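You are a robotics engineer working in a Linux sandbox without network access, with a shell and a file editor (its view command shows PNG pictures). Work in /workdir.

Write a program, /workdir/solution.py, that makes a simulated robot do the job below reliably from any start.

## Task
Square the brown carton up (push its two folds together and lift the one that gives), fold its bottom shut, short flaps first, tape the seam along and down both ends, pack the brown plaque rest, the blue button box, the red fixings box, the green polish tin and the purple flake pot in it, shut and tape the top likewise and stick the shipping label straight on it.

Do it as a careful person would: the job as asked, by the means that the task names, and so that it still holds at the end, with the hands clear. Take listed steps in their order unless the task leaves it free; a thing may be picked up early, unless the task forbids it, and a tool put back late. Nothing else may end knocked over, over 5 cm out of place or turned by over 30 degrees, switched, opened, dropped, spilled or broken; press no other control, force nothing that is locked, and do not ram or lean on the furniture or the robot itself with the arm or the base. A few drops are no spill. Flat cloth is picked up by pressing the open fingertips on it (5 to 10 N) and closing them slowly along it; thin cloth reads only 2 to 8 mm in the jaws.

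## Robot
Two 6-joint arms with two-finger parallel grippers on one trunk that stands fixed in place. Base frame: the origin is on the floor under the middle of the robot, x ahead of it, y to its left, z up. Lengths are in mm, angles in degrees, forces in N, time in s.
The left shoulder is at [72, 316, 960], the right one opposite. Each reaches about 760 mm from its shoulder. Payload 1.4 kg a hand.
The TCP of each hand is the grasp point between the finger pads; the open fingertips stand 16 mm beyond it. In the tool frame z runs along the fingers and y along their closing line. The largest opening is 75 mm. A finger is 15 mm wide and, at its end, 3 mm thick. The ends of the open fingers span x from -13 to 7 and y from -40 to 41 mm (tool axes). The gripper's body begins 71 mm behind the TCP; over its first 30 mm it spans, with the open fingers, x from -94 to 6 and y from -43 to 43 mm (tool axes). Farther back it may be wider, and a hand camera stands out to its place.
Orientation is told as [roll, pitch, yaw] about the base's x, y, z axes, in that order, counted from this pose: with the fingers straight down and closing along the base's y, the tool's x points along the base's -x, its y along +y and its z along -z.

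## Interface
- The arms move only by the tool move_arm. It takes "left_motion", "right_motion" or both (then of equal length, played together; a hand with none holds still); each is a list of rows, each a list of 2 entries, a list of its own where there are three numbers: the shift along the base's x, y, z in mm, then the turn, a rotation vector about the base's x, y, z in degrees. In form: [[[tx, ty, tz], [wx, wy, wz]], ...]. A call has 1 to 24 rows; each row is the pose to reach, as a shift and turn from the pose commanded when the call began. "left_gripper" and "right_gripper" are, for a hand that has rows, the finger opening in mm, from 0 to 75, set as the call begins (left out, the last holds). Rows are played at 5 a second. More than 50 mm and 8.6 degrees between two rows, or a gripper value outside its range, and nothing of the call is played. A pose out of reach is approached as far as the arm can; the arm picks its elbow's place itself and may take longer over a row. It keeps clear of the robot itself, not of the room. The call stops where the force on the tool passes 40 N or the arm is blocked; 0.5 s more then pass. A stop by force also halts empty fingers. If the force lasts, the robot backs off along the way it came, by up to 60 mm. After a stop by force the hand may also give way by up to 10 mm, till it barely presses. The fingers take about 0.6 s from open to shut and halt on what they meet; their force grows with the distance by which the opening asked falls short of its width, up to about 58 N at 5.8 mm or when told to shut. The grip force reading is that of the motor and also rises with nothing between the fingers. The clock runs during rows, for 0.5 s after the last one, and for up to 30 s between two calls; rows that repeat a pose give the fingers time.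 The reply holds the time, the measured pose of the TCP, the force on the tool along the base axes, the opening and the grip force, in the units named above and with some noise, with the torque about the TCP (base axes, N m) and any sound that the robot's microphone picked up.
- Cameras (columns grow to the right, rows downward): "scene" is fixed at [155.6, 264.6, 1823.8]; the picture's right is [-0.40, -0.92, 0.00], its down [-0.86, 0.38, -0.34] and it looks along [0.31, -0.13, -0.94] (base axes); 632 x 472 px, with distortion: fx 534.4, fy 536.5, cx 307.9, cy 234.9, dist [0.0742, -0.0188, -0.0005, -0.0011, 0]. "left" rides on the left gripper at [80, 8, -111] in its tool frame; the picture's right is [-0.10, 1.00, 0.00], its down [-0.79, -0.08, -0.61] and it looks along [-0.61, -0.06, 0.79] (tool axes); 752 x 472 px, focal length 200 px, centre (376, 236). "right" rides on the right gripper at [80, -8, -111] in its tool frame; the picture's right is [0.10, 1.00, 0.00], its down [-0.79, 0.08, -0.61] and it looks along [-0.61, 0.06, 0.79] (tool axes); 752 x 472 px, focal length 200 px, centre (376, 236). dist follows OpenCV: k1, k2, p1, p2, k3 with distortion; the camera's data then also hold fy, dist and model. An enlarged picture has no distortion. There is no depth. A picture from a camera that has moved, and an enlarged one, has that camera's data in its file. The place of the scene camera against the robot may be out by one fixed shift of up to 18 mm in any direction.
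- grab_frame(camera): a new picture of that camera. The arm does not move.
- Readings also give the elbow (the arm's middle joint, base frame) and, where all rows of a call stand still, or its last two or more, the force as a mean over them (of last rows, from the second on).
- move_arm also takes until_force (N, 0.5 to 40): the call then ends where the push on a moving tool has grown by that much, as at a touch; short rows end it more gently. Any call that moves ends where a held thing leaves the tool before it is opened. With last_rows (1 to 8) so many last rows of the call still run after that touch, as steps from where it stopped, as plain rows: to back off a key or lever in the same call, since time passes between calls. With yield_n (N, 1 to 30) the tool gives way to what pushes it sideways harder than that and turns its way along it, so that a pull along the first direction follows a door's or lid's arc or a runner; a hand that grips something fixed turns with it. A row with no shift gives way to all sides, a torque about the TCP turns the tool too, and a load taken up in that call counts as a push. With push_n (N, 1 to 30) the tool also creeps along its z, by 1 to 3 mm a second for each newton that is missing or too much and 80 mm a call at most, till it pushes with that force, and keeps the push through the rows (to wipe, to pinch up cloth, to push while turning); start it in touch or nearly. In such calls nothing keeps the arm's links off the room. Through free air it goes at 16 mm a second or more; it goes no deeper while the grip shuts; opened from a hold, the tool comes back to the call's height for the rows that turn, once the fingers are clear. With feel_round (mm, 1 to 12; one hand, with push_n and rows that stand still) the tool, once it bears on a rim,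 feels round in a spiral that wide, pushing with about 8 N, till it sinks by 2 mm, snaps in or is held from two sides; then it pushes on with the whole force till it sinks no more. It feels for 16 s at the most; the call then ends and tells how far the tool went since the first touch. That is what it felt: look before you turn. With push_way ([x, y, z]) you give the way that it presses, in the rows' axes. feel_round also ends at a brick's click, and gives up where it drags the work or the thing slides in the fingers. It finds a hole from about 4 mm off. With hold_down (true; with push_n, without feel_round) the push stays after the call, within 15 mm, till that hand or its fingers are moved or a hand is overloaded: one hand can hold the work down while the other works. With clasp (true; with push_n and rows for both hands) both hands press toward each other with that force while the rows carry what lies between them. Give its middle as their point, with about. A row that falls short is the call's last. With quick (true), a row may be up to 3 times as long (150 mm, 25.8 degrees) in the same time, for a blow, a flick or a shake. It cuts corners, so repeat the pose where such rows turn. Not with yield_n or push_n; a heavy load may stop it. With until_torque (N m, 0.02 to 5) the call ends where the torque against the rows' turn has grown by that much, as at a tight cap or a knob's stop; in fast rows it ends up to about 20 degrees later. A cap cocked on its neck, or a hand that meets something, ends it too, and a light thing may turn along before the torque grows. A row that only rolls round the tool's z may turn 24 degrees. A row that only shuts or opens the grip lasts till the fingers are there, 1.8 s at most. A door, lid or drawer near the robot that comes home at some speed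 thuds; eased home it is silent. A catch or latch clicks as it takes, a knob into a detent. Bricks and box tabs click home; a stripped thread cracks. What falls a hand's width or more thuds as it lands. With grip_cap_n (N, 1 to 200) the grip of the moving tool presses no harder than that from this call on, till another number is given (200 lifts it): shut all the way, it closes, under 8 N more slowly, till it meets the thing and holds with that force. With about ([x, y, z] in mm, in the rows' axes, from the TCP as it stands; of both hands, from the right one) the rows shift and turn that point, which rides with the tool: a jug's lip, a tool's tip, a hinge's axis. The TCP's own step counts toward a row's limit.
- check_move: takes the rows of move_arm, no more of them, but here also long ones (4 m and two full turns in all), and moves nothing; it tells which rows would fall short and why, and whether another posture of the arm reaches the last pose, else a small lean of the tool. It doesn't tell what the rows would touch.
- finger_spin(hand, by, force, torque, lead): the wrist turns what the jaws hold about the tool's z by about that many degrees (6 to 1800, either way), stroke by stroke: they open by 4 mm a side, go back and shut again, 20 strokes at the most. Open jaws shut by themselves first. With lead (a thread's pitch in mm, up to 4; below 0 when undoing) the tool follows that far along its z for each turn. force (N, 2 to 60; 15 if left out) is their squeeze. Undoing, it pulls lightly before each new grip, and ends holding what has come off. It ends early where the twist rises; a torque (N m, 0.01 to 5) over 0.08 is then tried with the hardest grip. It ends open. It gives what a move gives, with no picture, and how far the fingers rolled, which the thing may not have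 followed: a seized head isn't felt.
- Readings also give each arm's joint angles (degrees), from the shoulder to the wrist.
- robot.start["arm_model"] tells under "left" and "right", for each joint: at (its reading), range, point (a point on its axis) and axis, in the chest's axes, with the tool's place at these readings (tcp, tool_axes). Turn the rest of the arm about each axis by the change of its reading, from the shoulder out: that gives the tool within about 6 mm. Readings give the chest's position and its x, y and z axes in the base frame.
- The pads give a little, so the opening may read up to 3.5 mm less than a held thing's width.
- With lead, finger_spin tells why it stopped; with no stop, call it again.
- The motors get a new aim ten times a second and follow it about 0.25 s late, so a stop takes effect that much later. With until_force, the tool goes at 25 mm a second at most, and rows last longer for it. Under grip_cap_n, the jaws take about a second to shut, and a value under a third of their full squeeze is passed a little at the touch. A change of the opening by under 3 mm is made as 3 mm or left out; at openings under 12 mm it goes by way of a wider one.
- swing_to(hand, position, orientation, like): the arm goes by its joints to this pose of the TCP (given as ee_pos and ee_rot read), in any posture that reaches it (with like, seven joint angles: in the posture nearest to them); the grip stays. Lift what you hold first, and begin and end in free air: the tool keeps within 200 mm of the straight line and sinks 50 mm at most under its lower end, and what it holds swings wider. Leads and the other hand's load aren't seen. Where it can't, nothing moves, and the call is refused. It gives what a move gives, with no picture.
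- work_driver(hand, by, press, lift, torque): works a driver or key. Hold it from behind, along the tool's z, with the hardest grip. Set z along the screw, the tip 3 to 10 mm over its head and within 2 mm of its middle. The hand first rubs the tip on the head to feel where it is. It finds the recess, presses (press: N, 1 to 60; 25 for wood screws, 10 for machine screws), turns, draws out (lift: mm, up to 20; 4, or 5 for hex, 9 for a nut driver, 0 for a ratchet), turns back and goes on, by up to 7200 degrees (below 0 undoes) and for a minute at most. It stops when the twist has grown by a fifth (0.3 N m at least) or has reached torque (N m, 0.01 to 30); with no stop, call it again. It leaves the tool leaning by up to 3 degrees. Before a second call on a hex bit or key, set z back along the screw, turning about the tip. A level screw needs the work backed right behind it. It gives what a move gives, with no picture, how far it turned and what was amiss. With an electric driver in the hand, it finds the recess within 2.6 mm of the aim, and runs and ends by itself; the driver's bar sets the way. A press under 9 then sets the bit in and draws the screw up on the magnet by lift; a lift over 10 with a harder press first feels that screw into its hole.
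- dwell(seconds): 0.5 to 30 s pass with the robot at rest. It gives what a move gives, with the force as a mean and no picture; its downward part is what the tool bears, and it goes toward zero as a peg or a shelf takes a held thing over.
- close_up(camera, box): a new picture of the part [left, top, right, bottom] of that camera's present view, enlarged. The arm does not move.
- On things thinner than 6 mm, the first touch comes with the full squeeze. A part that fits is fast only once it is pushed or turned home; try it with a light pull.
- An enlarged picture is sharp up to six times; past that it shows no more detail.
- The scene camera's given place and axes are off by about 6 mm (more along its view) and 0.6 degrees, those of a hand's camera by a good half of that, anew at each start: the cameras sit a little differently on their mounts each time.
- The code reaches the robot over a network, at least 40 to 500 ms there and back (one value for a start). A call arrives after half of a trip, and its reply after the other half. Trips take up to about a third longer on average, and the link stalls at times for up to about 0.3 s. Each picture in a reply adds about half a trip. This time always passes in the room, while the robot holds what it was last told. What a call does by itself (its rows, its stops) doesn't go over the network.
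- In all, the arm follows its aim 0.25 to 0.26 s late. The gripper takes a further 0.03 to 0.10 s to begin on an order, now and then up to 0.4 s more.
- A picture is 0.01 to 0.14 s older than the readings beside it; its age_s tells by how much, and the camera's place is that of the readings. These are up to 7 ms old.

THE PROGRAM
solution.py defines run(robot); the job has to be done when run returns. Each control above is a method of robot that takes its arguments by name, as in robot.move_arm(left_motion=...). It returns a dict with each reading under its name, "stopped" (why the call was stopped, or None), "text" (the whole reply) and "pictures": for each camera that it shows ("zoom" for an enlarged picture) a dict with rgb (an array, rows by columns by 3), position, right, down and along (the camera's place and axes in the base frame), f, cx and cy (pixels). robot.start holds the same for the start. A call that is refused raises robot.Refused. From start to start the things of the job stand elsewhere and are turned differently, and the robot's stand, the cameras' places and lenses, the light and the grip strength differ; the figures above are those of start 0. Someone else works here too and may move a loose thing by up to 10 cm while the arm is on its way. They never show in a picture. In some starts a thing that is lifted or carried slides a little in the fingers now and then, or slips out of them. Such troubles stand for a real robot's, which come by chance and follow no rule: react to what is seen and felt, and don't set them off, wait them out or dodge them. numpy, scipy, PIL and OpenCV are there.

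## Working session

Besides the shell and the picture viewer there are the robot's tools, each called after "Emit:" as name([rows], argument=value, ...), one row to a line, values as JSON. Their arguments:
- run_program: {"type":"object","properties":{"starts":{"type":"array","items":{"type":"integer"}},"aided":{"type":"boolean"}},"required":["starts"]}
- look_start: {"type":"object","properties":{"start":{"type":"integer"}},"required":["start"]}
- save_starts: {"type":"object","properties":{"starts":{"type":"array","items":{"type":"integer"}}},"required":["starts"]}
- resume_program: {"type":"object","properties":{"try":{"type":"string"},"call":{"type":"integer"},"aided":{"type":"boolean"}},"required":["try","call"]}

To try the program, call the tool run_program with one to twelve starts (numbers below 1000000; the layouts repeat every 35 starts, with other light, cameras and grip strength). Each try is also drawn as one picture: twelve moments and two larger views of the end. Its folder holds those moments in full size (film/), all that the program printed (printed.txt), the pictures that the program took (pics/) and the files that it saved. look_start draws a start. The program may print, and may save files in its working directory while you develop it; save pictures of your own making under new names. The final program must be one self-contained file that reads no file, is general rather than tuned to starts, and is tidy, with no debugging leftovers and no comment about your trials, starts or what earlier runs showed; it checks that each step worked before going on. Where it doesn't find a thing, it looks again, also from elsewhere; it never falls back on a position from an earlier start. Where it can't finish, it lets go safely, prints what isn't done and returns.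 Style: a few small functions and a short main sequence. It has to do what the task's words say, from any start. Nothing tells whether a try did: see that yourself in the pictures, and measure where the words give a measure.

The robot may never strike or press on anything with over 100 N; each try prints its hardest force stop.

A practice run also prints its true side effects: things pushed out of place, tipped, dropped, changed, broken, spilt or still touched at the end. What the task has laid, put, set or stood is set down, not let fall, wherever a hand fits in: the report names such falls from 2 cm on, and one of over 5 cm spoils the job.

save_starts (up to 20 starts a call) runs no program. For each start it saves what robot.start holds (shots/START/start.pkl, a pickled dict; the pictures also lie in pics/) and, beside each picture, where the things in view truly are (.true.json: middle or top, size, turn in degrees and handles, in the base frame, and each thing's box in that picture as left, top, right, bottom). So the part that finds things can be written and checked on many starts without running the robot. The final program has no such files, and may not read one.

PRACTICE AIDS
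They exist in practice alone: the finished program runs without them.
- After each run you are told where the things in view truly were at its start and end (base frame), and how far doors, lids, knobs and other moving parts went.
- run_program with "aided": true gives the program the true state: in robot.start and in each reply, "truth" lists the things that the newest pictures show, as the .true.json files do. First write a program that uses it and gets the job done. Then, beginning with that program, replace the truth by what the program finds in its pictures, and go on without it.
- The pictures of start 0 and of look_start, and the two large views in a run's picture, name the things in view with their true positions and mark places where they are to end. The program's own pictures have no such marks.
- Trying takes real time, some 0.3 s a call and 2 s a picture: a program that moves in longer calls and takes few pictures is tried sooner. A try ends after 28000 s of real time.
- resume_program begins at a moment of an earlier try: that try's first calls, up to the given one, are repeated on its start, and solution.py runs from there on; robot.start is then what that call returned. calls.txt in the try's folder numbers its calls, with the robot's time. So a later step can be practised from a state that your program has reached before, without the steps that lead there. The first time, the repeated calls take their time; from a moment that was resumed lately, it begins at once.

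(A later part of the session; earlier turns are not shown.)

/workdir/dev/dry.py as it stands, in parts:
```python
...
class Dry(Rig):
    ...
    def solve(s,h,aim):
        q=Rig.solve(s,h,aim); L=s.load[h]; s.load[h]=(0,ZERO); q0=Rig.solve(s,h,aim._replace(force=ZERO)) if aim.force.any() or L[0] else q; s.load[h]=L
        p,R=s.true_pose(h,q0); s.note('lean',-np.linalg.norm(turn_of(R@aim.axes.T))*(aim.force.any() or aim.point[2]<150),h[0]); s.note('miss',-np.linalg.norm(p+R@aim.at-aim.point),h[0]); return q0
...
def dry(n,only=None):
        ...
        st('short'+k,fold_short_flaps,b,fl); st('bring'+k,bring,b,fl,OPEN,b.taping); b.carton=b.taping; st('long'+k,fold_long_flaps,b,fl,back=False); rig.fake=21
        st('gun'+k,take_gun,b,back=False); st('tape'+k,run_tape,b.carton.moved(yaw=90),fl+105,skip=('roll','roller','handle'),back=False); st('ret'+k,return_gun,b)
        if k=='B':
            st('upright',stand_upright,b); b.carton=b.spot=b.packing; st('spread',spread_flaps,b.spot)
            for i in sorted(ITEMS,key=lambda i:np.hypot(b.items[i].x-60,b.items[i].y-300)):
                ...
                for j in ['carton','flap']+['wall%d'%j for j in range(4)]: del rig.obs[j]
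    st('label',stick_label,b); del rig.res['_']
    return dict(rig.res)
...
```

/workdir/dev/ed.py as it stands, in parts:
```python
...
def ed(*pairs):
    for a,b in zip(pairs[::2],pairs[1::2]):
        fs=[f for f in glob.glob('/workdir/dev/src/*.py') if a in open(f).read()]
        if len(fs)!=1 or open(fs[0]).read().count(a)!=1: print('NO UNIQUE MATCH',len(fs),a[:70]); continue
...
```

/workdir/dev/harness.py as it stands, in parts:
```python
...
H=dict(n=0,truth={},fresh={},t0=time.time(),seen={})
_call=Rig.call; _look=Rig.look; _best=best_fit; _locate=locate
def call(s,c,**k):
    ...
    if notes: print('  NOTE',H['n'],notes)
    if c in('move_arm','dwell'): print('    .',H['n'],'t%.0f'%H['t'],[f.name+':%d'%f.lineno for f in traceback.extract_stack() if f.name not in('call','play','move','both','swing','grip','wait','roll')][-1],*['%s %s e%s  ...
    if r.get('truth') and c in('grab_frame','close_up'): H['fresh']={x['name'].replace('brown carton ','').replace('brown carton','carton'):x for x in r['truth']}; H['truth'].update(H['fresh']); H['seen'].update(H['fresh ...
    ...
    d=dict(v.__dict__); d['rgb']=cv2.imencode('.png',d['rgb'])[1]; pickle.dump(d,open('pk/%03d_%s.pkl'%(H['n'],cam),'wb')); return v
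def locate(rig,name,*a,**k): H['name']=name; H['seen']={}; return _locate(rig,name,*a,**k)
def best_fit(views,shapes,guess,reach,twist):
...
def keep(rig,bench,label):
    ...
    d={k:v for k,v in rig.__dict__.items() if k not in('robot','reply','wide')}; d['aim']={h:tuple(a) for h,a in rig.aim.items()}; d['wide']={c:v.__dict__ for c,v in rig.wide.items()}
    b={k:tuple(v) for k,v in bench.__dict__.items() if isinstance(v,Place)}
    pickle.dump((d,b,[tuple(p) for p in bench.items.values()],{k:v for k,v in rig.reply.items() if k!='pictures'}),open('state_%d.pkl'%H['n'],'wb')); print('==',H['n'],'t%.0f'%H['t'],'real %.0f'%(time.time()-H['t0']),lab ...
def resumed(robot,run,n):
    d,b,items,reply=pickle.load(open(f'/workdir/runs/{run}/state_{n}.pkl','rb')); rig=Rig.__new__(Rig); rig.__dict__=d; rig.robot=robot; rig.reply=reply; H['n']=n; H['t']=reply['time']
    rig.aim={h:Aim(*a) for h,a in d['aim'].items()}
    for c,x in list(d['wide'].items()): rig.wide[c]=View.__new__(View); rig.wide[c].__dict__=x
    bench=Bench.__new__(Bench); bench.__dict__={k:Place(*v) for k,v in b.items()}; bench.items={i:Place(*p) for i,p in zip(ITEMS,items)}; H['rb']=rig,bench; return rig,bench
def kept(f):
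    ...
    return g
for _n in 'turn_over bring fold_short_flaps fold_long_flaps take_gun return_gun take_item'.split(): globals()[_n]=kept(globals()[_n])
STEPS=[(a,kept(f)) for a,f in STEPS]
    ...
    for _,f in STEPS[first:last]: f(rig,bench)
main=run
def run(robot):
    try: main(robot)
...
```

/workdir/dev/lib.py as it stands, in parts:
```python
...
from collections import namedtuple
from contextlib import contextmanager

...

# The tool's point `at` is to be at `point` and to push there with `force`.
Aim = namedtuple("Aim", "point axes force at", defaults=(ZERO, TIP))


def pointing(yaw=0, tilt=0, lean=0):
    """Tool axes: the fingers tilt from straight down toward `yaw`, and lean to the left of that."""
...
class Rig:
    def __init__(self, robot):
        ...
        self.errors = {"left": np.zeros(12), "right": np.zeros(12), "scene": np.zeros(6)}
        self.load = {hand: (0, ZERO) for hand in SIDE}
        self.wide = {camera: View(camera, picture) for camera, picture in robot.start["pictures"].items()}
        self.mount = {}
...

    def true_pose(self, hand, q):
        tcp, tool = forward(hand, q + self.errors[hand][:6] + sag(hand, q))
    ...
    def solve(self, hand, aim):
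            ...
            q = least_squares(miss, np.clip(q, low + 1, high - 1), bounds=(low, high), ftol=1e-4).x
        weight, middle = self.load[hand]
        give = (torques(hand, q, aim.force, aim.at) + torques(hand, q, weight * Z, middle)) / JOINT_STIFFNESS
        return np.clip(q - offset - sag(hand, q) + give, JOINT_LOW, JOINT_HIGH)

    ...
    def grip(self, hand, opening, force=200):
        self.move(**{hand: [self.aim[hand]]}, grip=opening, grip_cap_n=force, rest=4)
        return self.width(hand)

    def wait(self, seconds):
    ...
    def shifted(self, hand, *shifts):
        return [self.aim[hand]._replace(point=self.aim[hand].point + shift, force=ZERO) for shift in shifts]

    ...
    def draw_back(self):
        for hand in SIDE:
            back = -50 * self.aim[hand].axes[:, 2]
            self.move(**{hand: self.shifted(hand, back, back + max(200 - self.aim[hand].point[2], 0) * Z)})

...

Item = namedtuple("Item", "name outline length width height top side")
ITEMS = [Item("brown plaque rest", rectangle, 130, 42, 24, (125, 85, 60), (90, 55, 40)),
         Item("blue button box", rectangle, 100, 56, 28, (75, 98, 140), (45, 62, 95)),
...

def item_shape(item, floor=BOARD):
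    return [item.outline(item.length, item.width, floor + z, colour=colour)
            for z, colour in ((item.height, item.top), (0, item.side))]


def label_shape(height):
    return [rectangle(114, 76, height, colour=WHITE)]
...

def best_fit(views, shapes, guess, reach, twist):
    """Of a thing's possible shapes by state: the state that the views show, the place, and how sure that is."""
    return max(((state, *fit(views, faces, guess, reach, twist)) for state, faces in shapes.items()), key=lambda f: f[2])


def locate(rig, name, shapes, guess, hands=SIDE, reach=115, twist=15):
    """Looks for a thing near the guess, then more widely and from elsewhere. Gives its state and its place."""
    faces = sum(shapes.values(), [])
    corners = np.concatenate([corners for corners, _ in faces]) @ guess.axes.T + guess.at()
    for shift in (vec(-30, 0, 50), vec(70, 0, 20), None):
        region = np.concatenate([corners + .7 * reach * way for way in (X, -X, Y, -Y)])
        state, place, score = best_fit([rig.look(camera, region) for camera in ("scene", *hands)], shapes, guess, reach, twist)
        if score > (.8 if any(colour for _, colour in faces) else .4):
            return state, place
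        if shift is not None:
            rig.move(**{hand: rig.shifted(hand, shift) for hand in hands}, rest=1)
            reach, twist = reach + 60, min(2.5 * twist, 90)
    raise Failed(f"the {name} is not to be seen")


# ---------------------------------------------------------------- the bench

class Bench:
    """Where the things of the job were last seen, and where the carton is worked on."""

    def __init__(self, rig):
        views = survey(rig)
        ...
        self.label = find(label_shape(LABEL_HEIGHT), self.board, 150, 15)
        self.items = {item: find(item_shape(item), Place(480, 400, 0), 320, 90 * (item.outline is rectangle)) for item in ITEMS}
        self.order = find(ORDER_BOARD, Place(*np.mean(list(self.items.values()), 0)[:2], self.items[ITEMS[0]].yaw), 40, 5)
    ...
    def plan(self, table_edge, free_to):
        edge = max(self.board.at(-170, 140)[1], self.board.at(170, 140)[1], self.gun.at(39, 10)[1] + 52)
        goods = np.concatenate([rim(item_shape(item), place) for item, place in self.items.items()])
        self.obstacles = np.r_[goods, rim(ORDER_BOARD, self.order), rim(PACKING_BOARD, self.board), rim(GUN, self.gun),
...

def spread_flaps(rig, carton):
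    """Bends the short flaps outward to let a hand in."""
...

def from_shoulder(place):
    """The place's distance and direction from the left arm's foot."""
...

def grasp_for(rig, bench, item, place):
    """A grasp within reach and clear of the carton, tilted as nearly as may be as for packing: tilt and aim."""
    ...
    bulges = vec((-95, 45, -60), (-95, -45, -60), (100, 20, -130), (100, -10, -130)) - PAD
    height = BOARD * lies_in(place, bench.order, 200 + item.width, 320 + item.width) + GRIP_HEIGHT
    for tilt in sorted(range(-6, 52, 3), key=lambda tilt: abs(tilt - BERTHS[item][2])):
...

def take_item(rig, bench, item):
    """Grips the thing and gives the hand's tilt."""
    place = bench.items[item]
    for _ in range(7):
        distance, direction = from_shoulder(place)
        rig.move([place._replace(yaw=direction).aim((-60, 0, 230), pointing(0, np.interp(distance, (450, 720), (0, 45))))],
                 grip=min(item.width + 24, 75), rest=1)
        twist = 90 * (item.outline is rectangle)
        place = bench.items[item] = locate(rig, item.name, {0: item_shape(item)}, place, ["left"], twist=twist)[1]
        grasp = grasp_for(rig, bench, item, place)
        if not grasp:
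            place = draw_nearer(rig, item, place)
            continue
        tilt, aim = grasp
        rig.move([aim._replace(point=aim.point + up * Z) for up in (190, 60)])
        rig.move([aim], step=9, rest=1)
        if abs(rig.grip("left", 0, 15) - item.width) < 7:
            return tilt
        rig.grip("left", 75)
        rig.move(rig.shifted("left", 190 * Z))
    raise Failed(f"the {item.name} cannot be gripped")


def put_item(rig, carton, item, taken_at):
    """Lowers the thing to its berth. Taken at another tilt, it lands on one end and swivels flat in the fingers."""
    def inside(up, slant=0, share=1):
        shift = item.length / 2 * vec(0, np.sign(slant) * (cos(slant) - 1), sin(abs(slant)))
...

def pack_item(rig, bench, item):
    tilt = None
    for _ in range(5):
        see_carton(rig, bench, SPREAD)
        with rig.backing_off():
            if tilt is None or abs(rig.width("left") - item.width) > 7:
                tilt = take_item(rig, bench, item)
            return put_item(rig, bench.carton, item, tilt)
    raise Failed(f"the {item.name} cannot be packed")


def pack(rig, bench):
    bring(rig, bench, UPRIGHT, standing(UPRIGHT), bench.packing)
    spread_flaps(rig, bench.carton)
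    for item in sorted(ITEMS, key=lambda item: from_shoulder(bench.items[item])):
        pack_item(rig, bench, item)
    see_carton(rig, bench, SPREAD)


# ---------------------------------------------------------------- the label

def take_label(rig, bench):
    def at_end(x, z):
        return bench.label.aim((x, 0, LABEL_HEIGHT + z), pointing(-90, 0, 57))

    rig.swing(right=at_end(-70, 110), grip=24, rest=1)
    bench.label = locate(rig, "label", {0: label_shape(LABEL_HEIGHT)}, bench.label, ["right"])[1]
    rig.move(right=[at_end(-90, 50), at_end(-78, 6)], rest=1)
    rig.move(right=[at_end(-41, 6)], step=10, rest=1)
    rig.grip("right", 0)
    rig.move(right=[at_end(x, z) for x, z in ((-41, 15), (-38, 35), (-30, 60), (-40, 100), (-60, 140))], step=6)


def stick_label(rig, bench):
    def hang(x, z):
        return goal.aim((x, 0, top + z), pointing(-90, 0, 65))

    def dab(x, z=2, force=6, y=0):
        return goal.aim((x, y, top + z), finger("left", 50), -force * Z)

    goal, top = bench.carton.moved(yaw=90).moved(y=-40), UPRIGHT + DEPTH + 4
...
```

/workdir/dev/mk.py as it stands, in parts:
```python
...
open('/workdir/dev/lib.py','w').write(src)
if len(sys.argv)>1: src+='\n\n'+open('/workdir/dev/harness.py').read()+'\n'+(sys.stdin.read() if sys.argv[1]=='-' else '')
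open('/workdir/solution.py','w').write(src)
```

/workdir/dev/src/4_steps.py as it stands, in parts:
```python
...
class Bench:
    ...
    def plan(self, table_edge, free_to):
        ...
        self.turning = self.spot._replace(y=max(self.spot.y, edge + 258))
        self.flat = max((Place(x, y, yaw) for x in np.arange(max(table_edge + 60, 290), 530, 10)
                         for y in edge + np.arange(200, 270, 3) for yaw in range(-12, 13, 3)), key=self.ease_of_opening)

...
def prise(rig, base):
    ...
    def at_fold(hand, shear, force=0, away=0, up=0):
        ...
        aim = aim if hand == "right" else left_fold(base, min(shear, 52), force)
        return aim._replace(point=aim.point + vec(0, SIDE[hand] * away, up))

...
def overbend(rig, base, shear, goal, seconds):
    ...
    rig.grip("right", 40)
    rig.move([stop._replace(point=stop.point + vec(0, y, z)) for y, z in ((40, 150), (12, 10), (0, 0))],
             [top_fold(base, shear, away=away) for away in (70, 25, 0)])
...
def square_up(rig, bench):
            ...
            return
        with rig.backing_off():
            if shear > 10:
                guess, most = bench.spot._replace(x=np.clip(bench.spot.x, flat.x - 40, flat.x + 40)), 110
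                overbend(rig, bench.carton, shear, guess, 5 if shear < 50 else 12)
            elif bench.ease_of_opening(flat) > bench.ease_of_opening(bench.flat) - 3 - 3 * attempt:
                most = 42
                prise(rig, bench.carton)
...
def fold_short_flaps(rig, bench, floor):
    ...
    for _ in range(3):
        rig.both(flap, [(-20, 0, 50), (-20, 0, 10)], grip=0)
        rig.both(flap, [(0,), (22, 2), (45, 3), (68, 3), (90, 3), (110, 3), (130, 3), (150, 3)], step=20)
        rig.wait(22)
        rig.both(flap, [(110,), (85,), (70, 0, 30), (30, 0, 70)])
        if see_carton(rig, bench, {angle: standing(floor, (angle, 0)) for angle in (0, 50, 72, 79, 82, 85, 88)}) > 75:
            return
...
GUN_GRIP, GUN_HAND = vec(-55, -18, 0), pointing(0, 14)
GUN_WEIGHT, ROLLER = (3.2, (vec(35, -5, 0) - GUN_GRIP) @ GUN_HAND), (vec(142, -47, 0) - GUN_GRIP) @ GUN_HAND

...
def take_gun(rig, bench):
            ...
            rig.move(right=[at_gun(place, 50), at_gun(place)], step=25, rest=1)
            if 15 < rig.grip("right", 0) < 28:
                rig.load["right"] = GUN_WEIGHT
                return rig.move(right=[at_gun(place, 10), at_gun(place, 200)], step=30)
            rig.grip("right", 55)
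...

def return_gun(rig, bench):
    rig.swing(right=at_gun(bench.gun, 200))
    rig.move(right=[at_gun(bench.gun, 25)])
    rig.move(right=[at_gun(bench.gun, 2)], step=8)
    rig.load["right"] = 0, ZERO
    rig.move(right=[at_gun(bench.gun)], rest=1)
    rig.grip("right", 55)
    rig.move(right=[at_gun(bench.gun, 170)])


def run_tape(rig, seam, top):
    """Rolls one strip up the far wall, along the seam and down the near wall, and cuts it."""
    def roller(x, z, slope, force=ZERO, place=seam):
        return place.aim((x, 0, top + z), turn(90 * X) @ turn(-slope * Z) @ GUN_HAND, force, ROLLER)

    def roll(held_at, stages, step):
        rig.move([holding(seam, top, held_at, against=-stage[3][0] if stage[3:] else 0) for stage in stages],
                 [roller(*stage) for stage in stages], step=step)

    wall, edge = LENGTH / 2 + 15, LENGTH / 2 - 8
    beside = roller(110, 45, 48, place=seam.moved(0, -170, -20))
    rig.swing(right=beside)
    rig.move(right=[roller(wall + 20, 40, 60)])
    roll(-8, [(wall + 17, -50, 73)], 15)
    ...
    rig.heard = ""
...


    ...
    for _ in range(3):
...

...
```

```bash
cd /workdir; sed -n '/== 119/,/== 136/p' runs/059_start33/log.txt | cut -c1-200;  sed -n '/== 377/,/== 394/p' runs/059_start33/log.txt | cut -c1-200 | head -9; sed -n '/== 119/,/== 136/p' runs/059_start4/log.txt | cut -c1-200; ls runs/059_start33/ runs/059_start33/pics | head -120 | tr '\n' ' '
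```

```text
== 119 t288 real 486 take_gun
    . 120 t293 take_gun:964 r [ 331 -248  214] e[-2  1  0] F[ 0 -1  1] w54
SEE 122 t293 tape gun lying [ 386.  -228.3    4.4] off [-1.2  0.   1.9] s1.49 cpu1
    . 123 t297 take_gun:967 r [ 331 -250   44] e[-2  1  0] F[-1  0  2] w54
    . 124 t299 take_gun:968 r [ 331 -249   43] e[-1  1 -1] F[-3  0  4] w22
    . 125 t302 take_gun:970 r [ 335 -250  243] e[ 2  0 -1] F[ 0  0 -6] w22
    . 126 t306 run_tape:996 r [ 583 -233  232] e[ -3 -10  -3] F[-2  1 -4] w22
    . 127 t307 run_tape:997 r [599 -11 242] e[ 2 -1 12] F[-5  0 -4] w22
    . 128 t310 run_tape:998 l [436 -51 184] e[ 0 -2 -8] F[-2  2 15] w0 r [594 -10 147] e[0 0 7] F[-6  0 -6] w22
  NOTE 129 ['heard: rip']
    . 129 t313 run_tape:999 l [441 -46 185] e[ 4  2 -7] F[-7  0 13] w0 r [573 -14 173] e[-4 -1 -7] F[10  1 -4] w22
  NOTE 130 ['heard: rip, rip, rip']
    . 130 t317 run_tape:1000 l [436 -50 184] e[-1 -2 -8] F[ 2  2 15] w0 r [515 -31 204] e[21 -2  2] F[ 5 -1  3] w22
    . 131 t320 run_tape:1001 l [421   7 185] e[-5 -1 -7] F[ 0  3 16] w0
  NOTE 132 ['heard: rip, rip, snap']
    . 132 t325 run_tape:1002 l [421   6 185] e[-4 -2 -7] F[-1  2 17] w0 r [302 -67 189] e[-5 -2 13] F[ 0 -1 -2] w22
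    . 133 t326 run_tape:1002 l [421   6 185] e[-4 -2 -7] F[ 0  1 17] w0 r [302 -67 173] e[-6 -2 -3] F[ 0 -2 -3] w22
    . 134 t330 run_tape:1004 l [417   1 182] e[ -8  -8 -10] F[ 9  4 16] w0 r [315 -55 150] e[ 3  9 20] F[-12   0  -1] w22
    . 135 t332 run_tape:1005 l [422   5 185] e[-4 -3 -7] F[ 0  0 15] w0 r [291 -68 222] e[0 0 2] F[ 0  0 -6] w22
    . 136 t335 run_tape:1006 l [431 108 269] e[ 5  0 -3] F[ 0 -1 -2] w0 r [ 581 -229  233] e[-5 -5 -2] F[-3  2 -5] w22
== 136 t335 real 576 return_gun
== 377 t879 real 1349 take_gun
    . 378 t884 take_gun:964 r [ 329 -250  213] e[-4 -1 -1] F[1 0 1] w54
SEE 380 t884 tape gun lying [ 394.6 -230.6    1.6] off [ 7.4 -2.3 -0.8] s1.81 cpu1
    . 381 t888 take_gun:967 r [ 336 -251   43] e[-4 -1 -1] F[0 0 3] w54
    . 382 t890 take_gun:968 r [ 335 -251   42] e[-5 -1 -2] F[0 2 3] w22
    . 383 t892 take_gun:970 r [ 343 -249  243] e[ 3  1 -1] F[ 1  0 -5] w22
    . 384 t896 run_tape:996 r [ 581 -230  144] e[-6 -9 -8] F[-2  1 -4] w22
    . 385 t898 run_tape:997 r [595  -7 154] e[-1  0  7] F[-6  0 -4] w22
    . 386 t901 run_tape:998 l [437 -50 100] e[ 1 -1 -9] F[ 5 -2 12] w0 r [587  -9  64] e[-6 -1  7] F[ 0 -1 -2] w22
== 119 t306 real 425 take_gun
    . 120 t311 take_gun:964 r [ 427 -275  213] e[-2  1 -1] F[-4 -2 -1] w55
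SEE 122 t311 tape gun lying [ 482.7 -257.5    1.4] off [-1.6  0.   1.3] s1.01 cpu1
    . 123 t316 take_gun:967 r [ 426 -275   45] e[-2  2  1] F[-1  1  2] w55
    . 124 t318 take_gun:968 r [ 427 -276   44] e[-1  1  0] F[-1 -1  5] w22
    . 125 t320 take_gun:970 r [ 434 -275  246] e[6 2 2] F[ 1 -1 -6] w22
    . 126 t324 run_tape:996 r [ 585 -236  229] e[ -3 -10  -6] F[ 2 -1 -3] w22
    . 127 t326 run_tape:997 r [588 -13 239] e[-6 -2  9] F[-5  0 -5] w22
    . 128 t329 run_tape:998 l [435 -57 185] e[ 0 -3 -7] F[ 0  1 16] w0 r [589 -14 149] e[-2 -2  9] F[-8  0 -4] w22
  NOTE 129 ['heard: rip']
    . 129 t332 run_tape:999 l [439 -52 186] e[ 4  3 -6] F[-8 -2 14] w0 r [571 -17 175] e[-4 -1 -5] F[10  0 -4] w22
  NOTE 130 ['heard: rip, rip, rip']
    . 130 t336 run_tape:1000 l [433 -58 185] e[-1 -3 -7] F[ 3  3 15] w0 r [506 -33 204] e[15  1  2] F[4 0 4] w22
    . 131 t339 run_tape:1001 l [418   1 186] e[-5 -1 -6] F[ 0  2 17] w0
  NOTE 132 ['heard: rip, rip, rip']
    . 132 t345 run_tape:1002 l [418   1 186] e[-4 -2 -6] F[-1  2 16] w0 r [303 -76 182] e[-3 -2  6] F[ 1 -1 -4] w22
    . 133 t346 run_tape:1002 l [418   1 186] e[-4 -2 -6] F[ 0  2 16] w0 r [303 -76 172] e[-3 -2 -4] F[ 0 -1 -3] w22
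  NOTE 134 ['heard: rip, rip, snap']
    . 134 t350 run_tape:1004 l [413  -4 184] e[-9 -7 -8] F[ 8  6 18] w0 r [318 -66 151] e[ 8  7 21] F[-11  -2  -1] w23
    . 135 t352 run_tape:1005 l [418  -1 186] e[-4 -3 -6] F[ 1  1 15] w0 r [289 -80 219] e[ 0 -2 -1] F[ 0  1 -6] w22
    . 136 t355 run_tape:1006 l [424 103 269] e[ 2  1 -3] F[ 3 -1  0] w0 r [ 584 -231  235] e[-4 -5  0] F[-2  0 -3] w22
== 136 t355 real 509 return_gun
runs/059_start33/: calls.txt film film.png log.txt pics pk printed.txt solution.py state_109.pkl state_119.pkl state_136.pkl state_152.pkl state_166.pkl state_176.pkl state_186.pkl state_200.pkl state_216.pkl state_232.pkl state_246.pkl state_262.pkl state_278.pkl state_328.pkl state_345.pkl state_353.pkl state_367.pkl state_377.pkl state_394.pkl state_40.pkl state_410.pkl state_430.pkl state_70.pkl state_80.pkl state_87.pkl state_95.pkl  runs/059_start33/pics: 000_left.json 000_left.png 000_right.json 000_right.png 000_scene.json 000_scene.png 005_left.json 005_left.png 006_right.json 006_right.png 008_left.json 008_left.png 010_right.json 010_right.png 012_left.json 012_left.png 013_right.json 013_right.png 016_left.json 016_left.png 017_right.json 017_right.png 019_left.json 019_left.png 020_right.json 020_right.png 023_left.json 023_left.png 024_right.json 024_right.png 028_left.json 028_left.png 029_right.json 029_right.png 031_left.json 031_left.png 032_right.json 032_right.png 035_left.json 035_left.png 036_right.json 036_right.png 038_left.json 038_left.png 039_right.json 039_right.png 042_left.json 042_left.png 043_right.json 043_right.png 044_scene.json 044_scene.png 045_zoom.json 045_zoom.png 046_zoom.json 046_zoom.png 047_zoom.json 047_zoom.png 050_zoom.json 050_zoom.png 051_zoom.json 051_zoom.png 052_zoom.json 052_zoom.png 059_zoom.json 059_zoom.png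 060_zoom.json 060_zoom.png 061_zoom.json 061_zoom.png 070_zoom.json 070_zoom.png 071_zoom.json 071_zoom.png 072_zoom.json 072_zoom.png 084_zoom.json 084_zoom.png 085_zoom.json 085_zoom.png 086_zoom.json 086_zoom.png 097_zoom.json 
```

```bash
cd /workdir/dev; cp -r src src_bak_066; cat > /tmp/e1.py <<'E'
import sys; sys.path.insert(0,'/workdir/dev')
from ed import ed
ed('''# The tool's point `at` is to be at `point` and to push there with `force`.
Aim = namedtuple("Aim", "point axes force at", defaults=(ZERO, TIP))
''','''
class Aim(namedtuple("Aim", "point axes force at", defaults=(ZERO, TIP))):
    """The tool's point `at` is to be at `point` and to push there with `force`."""

    def shifted(self, shift):
        return self._replace(point=self.point + shift)
''',
'''        self.load = {hand: (0, ZERO) for hand in SIDE}
''','''        self.load = {}
''',
'''    def true_pose(self, hand, q):''','''    def holds(self, hand):
        return hand in self.load and abs(self.width(hand) - self.load[hand].width) < 7

    def true_pose(self, hand, q):''',
'''        weight, middle = self.load[hand]
        give = (torques(hand, q, aim.force, aim.at) + torques(hand, q, weight * Z, middle)) / JOINT_STIFFNESS
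        return np.clip(q - offset - sag(hand, q) + give, JOINT_LOW, JOINT_HIGH)''',
'''        torque = torques(hand, q, aim.force, aim.at)
        if self.holds(hand):
            torque += torques(hand, q, self.load[hand].weight * Z, self.load[hand].middle)
        return np.clip(q - offset - sag(hand, q) + torque / JOINT_STIFFNESS, JOINT_LOW, JOINT_HIGH)''',
'''        self.move(**{hand: [self.aim[hand]]}, grip=opening, grip_cap_n=force, rest=4)
        return self.width(hand)
''','''        self.load.pop(hand, None)
        self.move(**{hand: [self.aim[hand]]}, grip=min(opening, 75), grip_cap_n=force, rest=4)

    def take(self, hand, width, force=200, weight=0, middle=ZERO):
        """Shuts the fingers and tells whether they hold a thing of this width."""
        self.grip(hand, 0, force)
        self.load[hand] = Load(self.aim[hand], width, weight, middle)
        return self.holds(hand)

    def put_back(self, hand):
        """Sets down what the hand holds where it was taken."""
        if self.holds(hand):
            aim, width = self.load[hand][:2]
            self.swing(**{hand: aim.shifted(200 * Z)})
            self.move(**{hand: [aim.shifted(25 * Z)]})
            self.move(**{hand: [aim.shifted(2 * Z)]}, step=8)
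            del self.load[hand]
            self.move(**{hand: [aim]}, rest=1)
            self.grip(hand, width + 33)
            self.move(**{hand: [aim.shifted(170 * Z)]})
''',
'''        return [self.aim[hand]._replace(point=self.aim[hand].point + shift, force=ZERO) for shift in shifts]''',
'''        return [self.aim[hand].shifted(shift)._replace(force=ZERO) for shift in shifts]''',
'''def pointing(yaw=0''','''Load = namedtuple("Load", "taken_at width weight middle")


def pointing(yaw=0''',
'''            back = -50 * self.aim[hand].axes[:, 2]
            self.move(**{hand: self.shifted(hand, back, back + max(200 - self.aim[hand].point[2], 0) * Z)})''',
'''            back, up = -50 * self.aim[hand].axes[:, 2], max(200 - self.aim[hand].point[2], 100 * self.holds(hand))
            self.move(**{hand: self.shifted(hand, back, back + up * Z)})''',
'''        return aim._replace(point=aim.point + vec(0, SIDE[hand] * away, up))''','''        return aim.shifted(vec(0, SIDE[hand] * away, up))''',
'''[stop._replace(point=stop.point + vec(0, y, z)) for''','''[stop.shifted(vec(0, y, z)) for''',
'''[aim._replace(point=aim.point + up * Z) for up in (190, 60)]''','''[aim.shifted(190 * Z), aim.shifted(60 * Z)]''',
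'''        if abs(rig.grip("left", 0, 15) - item.width) < 7:''','''        if rig.take("left", item.width, 15):''',
'''            if tilt is None or abs(rig.width("left") - item.width) > 7:''','''            if not rig.holds("left"):''',
'''        self.flat = max((Place(x, y, yaw) for x in np.arange(max(table_edge + 60, 290), 530, 10)
                         for y in edge + np.arange(200, 270, 3) for yaw in range(-12, 13, 3)), key=self.ease_of_opening)''',
'''        self.flat = max((Place(x, y, 0) for x in np.arange(max(table_edge + 60, 290), 530, 10)
                         for y in edge + np.arange(200, 270, 3)), key=self.ease_of_opening)''',
'''for _, colour in faces) else .4)''','''for _, colour in faces) else .38)''',
'''GUN_WEIGHT, ROLLER = (3.2, (vec(35, -5, 0) - GUN_GRIP) @ GUN_HAND), (vec(142, -47, 0) - GUN_GRIP) @ GUN_HAND''',
'''GUN_MIDDLE, ROLLER = (vec((35, -5, 0), (142, -47, 0)) - GUN_GRIP) @ GUN_HAND''',
'''            if 15 < rig.grip("right", 0) < 28:
                rig.load["right"] = GUN_WEIGHT
''','''            if rig.take("right", 22, weight=3.2, middle=GUN_MIDDLE):
''',
'''def return_gun(rig, bench):
    rig.swing(right=at_gun(bench.gun, 200))
    rig.move(right=[at_gun(bench.gun, 25)])
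    rig.move(right=[at_gun(bench.gun, 2)], step=8)
    rig.load["right"] = 0, ZERO
    rig.move(right=[at_gun(bench.gun)], rest=1)
    rig.grip("right", 55)
    rig.move(right=[at_gun(bench.gun, 170)])


''','',
)
import re
f='/workdir/dev/src/4_steps.py'; s=open(f).read()
a=s.index('def run_tape'); b=s.index('def shut_bottom')
s=s[:a]+'''def run_tape(rig, seam, top):
    """Rolls a strip up the far wall, along the seam and down the near wall. Tells whether it did not snap before the cut."""
    def roller(x, z, slope, force=ZERO, place=seam):
        return place.aim((x, 0, top + z), turn(90 * X) @ turn(-slope * Z) @ GUN_HAND, force, ROLLER)

    def roll(held_at, stages, step):
        rig.heard = ""
        rig.move([holding(seam, top, held_at, against=-stage[3][0] if stage[3:] else 0) for stage in stages],
                 [roller(*stage) for stage in stages], step=step)
        return "rip" in rig.heard and "snap" not in rig.heard

    wall, edge = LENGTH / 2 + 15, LENGTH / 2 - 8
    beside = roller(110, 45, 48, place=seam.moved(0, -170, -20))
    rig.swing(right=beside)
    rig.move(right=[roller(wall + 20, 40, 60)])
    roll(-8, [(wall + 17, -57, 73)], 15)
    whole = roll(-8, [(wall, -57, 73, -7 * X), (wall, -10, 68, -7 * X)], 5)
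    whole &= roll(-8, [(wall + 3, -10, 68), (wall + 3, 18, 60), (edge, 20, 55), (edge, 12, 55, -7 * Z), (50, 12, 52, -8 * Z)], 9)
    rig.move([holding(seam, top, y, 25, 0) for y in (-3, 50)] + [holding(seam, top, 50)], step=15)
    whole &= roll(50, [(40, 12, 52, -9 * Z), (-edge, 12, 45, -9 * Z), (-edge, 18, 45), (-wall - 5, 18, 40), (-wall - 5, -14, 40)], 10)
    whole &= roll(50, [(-wall, -14, 40, 8 * X), (-wall, -45, 39, 8 * X)], 5)
    roll(50, [(-wall, -60, 39, 8 * X), (-wall, -60, 49, 8 * X), (-wall, -60, 60, 8 * X)], 5)
    roll(50, [(-wall - 22, -60, 60), (-wall - 22, 30, 55)], 15)
    rig.move(rig.shifted("left", vec(0, 10, 40), vec(0, 100, 80)), [roller(-80, 45, 50), beside])
    return whole


def shut_and_tape(rig, bench, floor):
    fold_short_flaps(rig, bench, floor)
    state, shapes = 0, {angle: standing(floor, (86 + angle / 22, angle)) for angle in (0, 50, 90)}
    outcomes = {**shapes, "taped": taped(floor)}
    for _ in range(4):
        bring(rig, bench, floor, outcomes[state], bench.taping)
        whole = False
        with rig.backing_off():
            fold_long_flaps(rig, bench, floor)
            state, bench.carton = locate(rig, "carton", shapes, bench.carton, ["right"])
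            if state != 90:
                raise Stopped("a long flap has sprung up")
            take_gun(rig, bench)
            whole = run_tape(rig, bench.carton.moved(yaw=90), floor + DEPTH + 4)
        rig.put_back("right")
        state = see_carton(rig, bench, outcomes)
        if whole and state == "taped":
            return
    raise Failed("no whole strip of tape stays on the seam")


'''+s[b:]
s=s.replace('(86 + angle / 22, angle)','(90 if angle else 86, angle)')
open(f,'w').write(s)
ed('''        rig.both(flap, [(-20, 0, 50), (-20, 0, 10)], grip=0)
        rig.both(flap, [(0,), (22, 2), (45, 3), (68, 3), (90, 3), (110, 3), (130, 3), (150, 3)], step=20)
        rig.wait(22)
        rig.both(flap, [(110,), (85,), (70, 0, 30), (30, 0, 70)])
''','''        with rig.backing_off():
            rig.both(flap, [(-20, 0, 50), (-20, 0, 10)], grip=0)
            rig.both(flap, [(0,), (22, 2), (45, 3), (68, 3), (90, 3), (110, 3), (130, 3), (150, 3)], step=20)
            rig.wait(22)
            rig.both(flap, [(110,), (85,), (70, 0, 30), (30, 0, 70)])
''')
E
python /tmp/e1.py; grep -n "_replace(point" src/*
```

```text
src/1_core.py:94:        return self._replace(point=self.point + shift)
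src/1_core.py:311:                legs[hand] = old._replace(point=old.point + old.axes @ (new.at - old.at)), new
```

```bash
cd /workdir/dev; cat > /tmp/e2.py <<'E'
import sys; sys.path.insert(0,'/workdir/dev')
from ed import ed
def cut(f,a,b,new):
    f='/workdir/dev/src/'+f; s=open(f).read(); i=s.index(a); j=s.index(b,i) if b else len(s); open(f,'w').write(s[:i]+new+s[j:])
ed('old._replace(point=old.point + old.axes @ (new.at - old.at)), new','old.shifted(old.axes @ (new.at - old.at)), new')
cut('3_vision.py','def best_fit',None,'''def best_fit(views, shapes, guess, reach, twist):
    return max(((state, *fit(views, faces, guess, reach, twist)) for state, faces in shapes.items()), key=lambda f: f[2])


def glimpse(rig, shapes, guess, hands, reach, twist):
    """Given a thing's possible shapes by state: its state and place, or None if it is not near the guess."""
    corners = np.concatenate([corners for faces in shapes.values() for corners, _ in faces]) @ guess.axes.T + guess.at()
    region = np.concatenate([corners + .7 * reach * way for way in (X, -X, Y, -Y)])
    state, place, score = best_fit([rig.look(camera, region) for camera in ("scene", *hands)], shapes, guess, reach, twist)
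    if score > (.8 if any(colour for _, colour in shapes[state]) else .38):
        return state, place


def locate(rig, name, shapes, guess, hands=SIDE, reach=115, twist=15):
    """Looks for a thing near the guess, then more widely and from elsewhere."""
    for shift in (ZERO, vec(-30, 0, 50), vec(70, 0, 20)):
        if shift.any():
            rig.move(**{hand: rig.shifted(hand, shift) for hand in hands}, rest=1)
            reach, twist = reach + 60, min(2.5 * twist, 90)
        seen = glimpse(rig, shapes, guess, hands, reach, twist)
        if seen:
            return seen
    raise Failed(f"the {name} is not to be seen")


''')
cut('5_pack.py','def spread_flaps','def from_shoulder','''def spread_flaps(rig, bench):
    """Bends the short flaps outward to let a hand in."""
    def flap(hand, angle, up=0):
        point = (0, SIDE[hand] * (LENGTH / 2 - 4 + 55 * sin(angle)), UPRIGHT + DEPTH + 55 * cos(angle) + up)
        return bench.carton.aim(point, finger(hand, 10))

    for _ in range(3):
        with rig.backing_off():
            rig.both(flap, [(-45, 80), (-45,)], grip=0)
            rig.both(flap, [(0,), (30,), (60,), (90,)], step=20, rest=10)
            rig.both(flap, [(30, 10), (30, 90)])
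        if see_carton(rig, bench, {0: standing(UPRIGHT), **SPREAD}) < 0:
            return
    raise Failed("the short flaps do not stay spread")


''')
ed('''def grasp_for(''','''def floor_under(bench, item, place):
    return BOARD * lies_in(place, bench.order, 200 + item.width, 320 + item.width)


def grasp_for(''',
'BOARD * lies_in(place, bench.order, 200 + item.width, 320 + item.width) + GRIP_HEIGHT','floor_under(bench, item, place) + GRIP_HEIGHT',
'''Item = namedtuple("Item", "name outline length width height top side")
ITEMS''','''
class Item(namedtuple("Item", "name outline length width height top side")):
    """A thing to be packed, with the colours of its top and its sides."""

    @property
    def twist(self):
        return 90 * (self.outline is rectangle)

    def shape(self, floor=BOARD):
        return [self.outline(self.length, self.width, floor + z, colour=colour)
                for z, colour in ((self.height, self.top), (0, self.side))]


ITEMS''',
'''def item_shape(item, floor=BOARD):
    return [item.outline(item.length, item.width, floor + z, colour=colour)
            for z, colour in ((item.height, item.top), (0, item.side))]


''','',
'find(item_shape(item), Place(480, 400, 0), 320, 90 * (item.outline is rectangle))','find(item.shape(), Place(480, 400, 0), 320, item.twist)',
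'rim(item_shape(item), place)','rim(item.shape(), place)')
cut('5_pack.py','def take_item','def put_item','''def take_item(rig, bench, item):
    """Grips the thing and gives the hand's tilt."""
    place = bench.items[item]
    for _ in range(10):
        guess, (distance, direction) = place, from_shoulder(place)
        rig.move([guess._replace(yaw=direction).aim((-60, 0, 230), pointing(0, np.interp(distance, (450, 720), (0, 45))))],
                 grip=min(item.width + 24, 75), rest=1)
        shapes = {"lying": item.shape(floor_under(bench, item, guess))}
        place = bench.items[item] = locate(rig, item.name, shapes, guess, ["left"], twist=item.twist)[1]
        if not place.near(guess, 30):
            continue
        grasp = grasp_for(rig, bench, item, place)
        if not grasp:
            place = draw_nearer(rig, item, place)
            continue
        tilt, aim = grasp
        rig.move([aim.shifted(190 * Z), aim.shifted(60 * Z)])
        rig.move([aim], step=9, rest=1)
        if rig.take("left", item.width, 15):
            return tilt
        rig.grip("left", 75)
        rig.move(rig.shifted("left", 190 * Z))
    raise Failed(f"the {item.name} cannot be gripped")


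''')
cut('5_pack.py','def pack_item',None,'''def pack_item(rig, bench, item):
    tilt = 0
    for _ in range(5):
        with rig.backing_off():
            if not rig.holds("left"):
                tilt = take_item(rig, bench, item)
            put_item(rig, bench.carton, item, tilt)
        berth = bench.carton.moved(*BERTHS[item][:2], 90)
        packed = not rig.holds("left") and glimpse(rig, {"lying": item.shape(2 * CARD)}, berth, ["left"], 50, item.twist)
        see_carton(rig, bench, SPREAD)
        if packed:
            return
    raise Failed(f"the {item.name} cannot be packed")


def pack(rig, bench):
    bring(rig, bench, UPRIGHT, standing(UPRIGHT), bench.packing)
    spread_flaps(rig, bench)
    for item in sorted(ITEMS, key=lambda item: from_shoulder(bench.items[item])):
        pack_item(rig, bench, item)


# ---------------------------------------------------------------- the label

TOP, BESIDE_SEAM = UPRIGHT + DEPTH + 4, 40
LABELLED = taped(UPRIGHT) + [rectangle(76, 114, TOP, BESIDE_SEAM, colour=WHITE)]


def take_label(rig, bench):
    def at_end(x, z):
        return bench.label.aim((x, 0, LABEL_HEIGHT + z), pointing(-90, 0, 57))

    rig.swing(right=at_end(-70, 110), grip=24, rest=1)
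    bench.label = locate(rig, "label", {"lying": label_shape(LABEL_HEIGHT)}, bench.label, ["right"])[1]
    rig.move(right=[at_end(-90, 50), at_end(-78, 6)], rest=1)
    rig.move(right=[at_end(-41, 6)], step=10, rest=1)
    rig.grip("right", 0)
    rig.move(right=[at_end(x, z) for x, z in ((-41, 15), (-38, 35), (-30, 60), (-40, 100), (-60, 140))], step=6)


def stick_label(rig, goal):
    """Lays the hanging label down from its far end, holds it while the fingers leave, and dabs it on."""
    def hang(x, z):
        return goal.aim((x, 0, TOP + z), pointing(-90, 0, 65))

    def dab(x, z=2, force=6, y=0):
        return goal.aim((x, y, TOP + z), finger("left", 50), -force * Z)

    rig.move([dab(40, 60, 0, 110)], rig.shifted("right", 30 * Z) + [hang(-35, 150), hang(-35, 90)], rest=1)
    rig.move(right=[hang(-33, 65), hang(-33, 45), hang(-37, 25), hang(-41, 10)], step=6)
    rig.move([dab(20, 30, 0), dab(20)], step=15, rest=2)
    rig.move(right=[hang(-41, 14)], grip=12, rest=3)
    rig.move(right=[hang(-75, 20)], step=6)
    rig.move(right=[hang(-120, 60)])
    for last, x in ((20, -5), (-5, -28), (-28, -48), (-48, 45)):
        rig.move([dab(last, 22, 0), dab(x, 22, 0), dab(x)], step=15, rest=1)
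    rig.move([dab(45, 25, 0), dab(40, 60, 0, 110)])


def label(rig, bench):
    for _ in range(3):
        with rig.backing_off():
            take_label(rig, bench)
            bench.carton = locate(rig, "carton", {"taped": taped(UPRIGHT)}, bench.carton, ["left"])[1]
            stick_label(rig, bench.carton.moved(BESIDE_SEAM, 0, 90))
        if see_carton(rig, bench, {False: taped(UPRIGHT), True: LABELLED}):
            return
    raise Failed("the label does not get onto the carton")


''')
open('/workdir/dev/src/9_main.py','w').write('''# ---------------------------------------------------------------- the job

STEPS = [("square the carton up", square_up), ("stand it bottom up", stand_bottom_up), ("shut and tape its bottom", shut_bottom),
         ("stand it upright", stand_upright), ("pack it", pack), ("shut and tape its top", shut_top), ("label it", label)]


def let_go(rig):
    with suppress(Failed):
        rig.draw_back()
    for hand in SIDE:
        with suppress(Failed):
            rig.put_back(hand)
    with suppress(Failed):
        stand_back(rig)


def run(robot):
    rig, to_do = Rig(robot), list(STEPS)
    try:
        bench = Bench(rig)
        while to_do:
            to_do[0][1](rig, bench)
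            del to_do[0]
        print("The carton is packed, taped and labelled.")
    except Failed as failure:
        print(f"Giving up: {failure}. Not done: {', '.join(name for name, _ in to_do)}.")
        let_go(rig)
''')
ed('from contextlib import contextmanager','from contextlib import contextmanager, suppress')
E
python /tmp/e2.py
python - <<'E'
s=open('/workdir/dev/harness.py').read()
s=s.replace("_locate=locate","_glimpse=glimpse")
s=s.replace("def locate(rig,name,*a,**k): H['name']=name; H['seen']={}; return _locate(rig,name,*a,**k)",
"def glimpse(rig,*a,**k):\n    L=sys._getframe(1).f_locals; H['name']=L['name'] if 'name' in L else L['item'].name; H['seen']={}; return _glimpse(rig,*a,**k)")
s=s.replace("b={k:tuple(v) for k,v in bench.__dict__.items() if isinstance(v,Place)}","d['load']={h:(tuple(l[0]),)+tuple(l[1:]) for h,l in rig.load.items()}; d['obstacles']=getattr(bench,'obstacles',None); b={k:tuple(v) for k,v in bench.__dict__.items() if isinstance(v,Place)}")
s=s.replace("    rig.aim={h:Aim(*a) for h,a in d['aim'].items()}\n","    rig.aim={h:Aim(*a) for h,a in d['aim'].items()}; rig.load={h:Load(Aim(*l[0]),*l[1:]) for h,l in d['load'].items() if len(l)==4}\n")
s=s.replace("H['rb']=rig,bench; return rig,bench","bench.obstacles=d.pop('obstacles',None); bench.__dict__.setdefault('packing',bench.spot); H['rb']=rig,bench; return rig,bench")
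s=s.replace("take_gun return_gun take_item","take_gun take_item")
s=s.replace("main=run\n","_let_go=let_go\ndef let_go(rig):\n    print('EXC failed',['%s:%d'%(f.name,f.lineno) for f in traceback.extract_tb(sys.exc_info()[2])][-7:])\n    if 'rb' in H: keep(*H['rb'],'failed')\n    _let_go(rig)\nmain=run\n")
s=s.replace("'wait','roll')","'wait','roll','take')")
open('/workdir/dev/harness.py','w').write(s)
s=open('/workdir/dev/dry.py').read()
s=s.replace("L=s.load[h]; s.load[h]=(0,ZERO); q0=Rig.solve(s,h,aim._replace(force=ZERO)) if aim.force.any() or L[0] else q; s.load[h]=L","L=s.load; s.load={}; q0=Rig.solve(s,h,aim._replace(force=ZERO)) if aim.force.any() or L else q; s.load=L")
s=s.replace("st('ret'+k,return_gun,b)","st('ret'+k,Rig.put_back,'right')").replace("st('spread',spread_flaps,b.spot)","st('spread',spread_flaps,b)").replace("st('label',stick_label,b)","st('label',label,b)")
open('/workdir/dev/dry.py','w').write(s)
E
python mk.py - <<'E'
def main(robot):
    rig,bench=resumed(robot,'059_start33',119)
    take_gun(rig,bench)
    print('whole',run_tape(rig,bench.carton.moved(yaw=90),BOTTOM_UP+DEPTH+4))
    rig.put_back('right')
    see_carton(rig,bench,{'taped':taped(BOTTOM_UP),90:standing(BOTTOM_UP,SHUT)}); inspect(rig,bench,BOTTOM_UP)
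E
python -m pyflakes lib.py 2>/dev/null | head; cat off.py sh.py
```

```text
import sys,os,glob,pickle,time,types; sys.path.insert(0,'/workdir/dev')
import lib
from lib import *
from PIL import Image
from montage import montage
np.set_printoptions(precision=1,suppress=True,linewidth=170)
def loadv(f):
    v=View.__new__(View); v.__dict__=pickle.load(open(f,'rb')); v.rgb=cv2.imdecode(v.rgb,1); return v
def load(run,pat='*'): return [loadv(f) for f in sorted(glob.glob(f'/workdir/runs/{run}/pk/{pat}.pkl'))]
def surveyed(run,fresh=False):
    d=f'/workdir/runs/{run}/'; rig=Rig(types.SimpleNamespace(start=pickle.load(open(d+'start.pkl','rb')))); V=load(run)[:26]
    if fresh or not os.path.exists(d+'ba.pkl'): P=adjust(rig,V); pickle.dump((rig.errors,P),open(d+'ba.pkl','wb'))
    rig.errors,P=pickle.load(open(d+'ba.pkl','rb'))
    for v in V: v.eye,v.axes=rig.camera_pose(v.camera,v.joints,rig.errors[v.camera])
    T={}
    for v in V: T.update(v.truth)
    return rig,V,P,T
def show(ims,cols,width=None,labels=None,name='m1'): montage([Image.fromarray(np.uint8(np.clip(i,0,255))).convert('RGB') for i in ims],f'/workdir/view/{name}.png',cols,width,labels or ['']*len(ims))
RUNS=['043_start%d'%s for s in (0,2,3,4,6,11,15,22,29,33)]
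from off import *
# usage: sh.py [run|-] cols width [first last | pattern]
run=sys.argv[1]
if run=='-': run=os.path.basename(sorted(glob.glob('/workdir/runs/*'))[-1])
a=sys.argv[4:]
if a and a[0].isdigit(): V=[v for v in load(run,'*'+(a[2] if a[2:] else '')) if int(a[0])<=v.n<=int(a[1])]
else: V=[v for p in a or ['*'] for v in load(run,p)]
show([v.rgb for v in V],int(sys.argv[2]),int(sys.argv[3]) or None,['%d'%v.n for v in V])
```

```bash
cd /workdir/dev; nproc; free -g | head -2; python mk.py - </dev/null; tail -15 dry.py; timeout 500 python dry.py 2>&1 | tail -30 | cut -c1-220
```

```text
2
               total        used        free      shared  buff/cache   available
Mem:               3           0           3           0           0           3
            h={'l':'left','r':'right'}[r['lean' if r['lean'][0]<-4 else 'gap'][1][0]]; P=hand_pts(h,s.joints[h],s.w[h]); P[:,2]-=740; o=[f for k,f in s.obs.items() if k[:9]==r['gap'][1][2:]][0]
            print(n,s.stage,h[0],s.aim[h].point.round(),'q',s.joints[h].round(),'lean %d gap %d %s pt%d'%(r['lean'][0],*r['gap'],np.argmin([o(P[i:i+1]) for i in range(len(P))])))
    def move(s,left=(),right=(),**k):
        for i in range(max(len(left),len(right))): rep(s,lambda:mv(s,left[i:i+1],right[i:i+1],**k))
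    Dry.move=move; Dry.swing=lambda s,**k:rep(s,lambda:sw(s,**k)); dry(n,only)
if sys.argv[1:] and sys.argv[1].isdigit(): verbose(int(sys.argv[1]),sys.argv[2:])
elif __name__=='__main__':
    from multiprocessing import Pool
    R=Pool(2).starmap(dry,[(n,sys.argv[1:]) for n in range(35)])
    for st in R[0]:
        out='%-10s'%st
        for k,lim in (('gap',12),('lean',-3),('miss',-2),('drag',0)):
            L=sorted((r[st][k][0],n,r[st][k][1]) for n,r in enumerate(R) if k in r[st] and r[st][k][0]<lim)
            if L: out+=' | %s(%d): '%(k,len(L))+' '.join('%d#%d%s'%x for x in L[:4])
        print(out)
drag       | lean(10): -16#1l -15#8r -13#24r -13#11l
prise      | gap(19): 4#7r:roll 5#14r:roll 5#24r:roll 6#27r:roll | lean(2): -5#11r -3#33r
overbend   | gap(1): 6#14l:brown pla | lean(2): -10#11r -5#27r
turn1      | gap(7): 11#31r:roll 11#13r:roll 11#16r:roll 11#25r:roll | lean(19): -11#11l -8#27l -6#33l -6#6r
shortB    
bringB     | lean(35): -26#11l -23#27l -22#8l -22#6l
longB     
gunB       | gap(35): 6#15r:handle 6#5r:handle 6#3r:handle 6#2r:handle
tapeB      | lean(1): -5#11r
retB       | gap(35): 6#15r:handle 6#5r:handle 6#3r:handle 6#2r:handle
upright    | gap(25): 1#28r:roll 3#13r:roll 4#23r:roll 4#4r:roll | lean(35): -26#11l -23#27l -22#8l -22#6l
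spread    
take brow  | lean(10): -4#23l -4#30l -3#1l -3#22l | drag(4): -2#4 -1#15 -1#20 -1#33
put brow   | gap(35): 2#33l:wall0 2#10l:wall0 3#14l:flap 3#26l:wall0 | lean(13): -7#14l -5#23l -4#30l -4#1l
take gree 
put gree   | gap(35): 6#14l:wall1 6#24l:wall1 6#19l:wall1 6#13l:wall1
take purp  | lean(7): -3#30l -3#18l -3#0l -3#21l
put purp   | gap(35): 7#14l:wall1 10#24l:wall1 10#19l:wall1 10#13l:wall1 | lean(14): -9#14l -5#24l -4#30l -4#18l
take red   | lean(1): -3#13l | drag(4): -1#9 -1#10 -1#17 -1#27
put red    | gap(35): 1#11l:wall0 1#27l:wall0 1#33l:wall0 1#10l:wall0 | lean(1): -3#13l
take blue  | lean(12): -4#30l -3#6l -3#31l -3#23l | drag(8): -2#9 -1#12 -1#13 -1#17
put blue   | gap(35): 0#14l:wall1 3#24l:wall1 4#19l:wall1 4#13l:wall1 | lean(22): -10#14l -6#24l -5#30l -4#6l
shortU     | lean(1): -5#14r
bringU     | gap(31): 5#14r:plate 5#24r:plate 5#19r:plate 5#13r:plate | lean(35): -27#11l -23#27l -23#8l -23#6l
longU     
gunU       | gap(35): 6#15r:handle 6#5r:handle 6#3r:handle 6#2r:handle
tapeU      | lean(34): -5#33r -4#10r -4#0r -4#1r
retU       | gap(35): 6#15r:handle 6#5r:handle 6#3r:handle 6#2r:handle
label      | gap(7): -13#15r:plate -11#5r:plate 1#33r:plate 1#16r:plate
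```

```bash
cd /workdir/dev; python dry.py 15 label; python dry.py 33 label; python dry.py 28 upright | tail
```

```text
15 label r [ 216. -482.   96.] q [-89.  14. 145.  21.  33.  -0.] lean 0 gap -13 r:plate pt21
15 label r [ 253. -482.   96.] q [-80.  12. 148.   6.  34.  16.] lean 0 gap -13 r:plate pt21
15 label r [ 253. -482.   96.] q [-80.  12. 148.   6.  34.  16.] lean 0 gap -6 r:plate pt21
15 label r [ 253. -482.  105.] q [-80.  10. 148.   8.  34.  16.] lean 0 gap -6 r:plate pt21
15 label r [ 256. -482.  125.] q [-79.   5. 146.  13.  34.  18.] lean 0 gap 0 r:plate pt21
33 label r [ 276. -392.   96.] q [-66.  -3. 168. -14.  38.  34.] lean 0 gap 1 r:plate pt20
33 label r [ 313. -390.   96.] q [-54.   2. 168. -29.  44.  49.] lean 0 gap 1 r:plate pt20
28 upright r [478. -63. 120.] q [ 12.  65.  44.  74.  36. -10.] lean -9 gap 53 l:plate pt23
28 upright r [492. -77. 120.] q [ 10.  65.  44.  72.  36. -10.] lean -12 gap 42 l:plate pt23
28 upright r [513. -98. 180.] q [10. 54. 44. 71. 49. -5.] lean -13 gap 50 l:plate pt23
28 upright l [516. 101. 120.] q [ 7. 64. 44. 68. 36. -9.] lean -18 gap 26 r:plate pt21
28 upright l [502.  87. 120.] q [  9.  65.  44.  70.  36. -10.] lean -15 gap 32 r:plate pt21
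28 upright l [502.  87. 120.] q [  9.  65.  44.  70.  36. -10.] lean -14 gap 36 r:plate pt21
28 upright l [502.  87. 120.] q [  9.  65.  44.  70.  36. -10.] lean -14 gap 36 r:plate pt21
28 upright l [484. 103. 120.] q [  7.  65.  44.  78.  35. -12.] lean -9 gap 43 r:plate pt21
28 upright r [ 465. -117.   95.] q [ 1. 47. 94. 41. 39. 92.] lean 0 gap 1 r:roll pt4
28 upright r [ 465. -117.   95.] q [ 1. 47. 94. 41. 39. 92.] lean 0 gap 1 r:roll pt4
```

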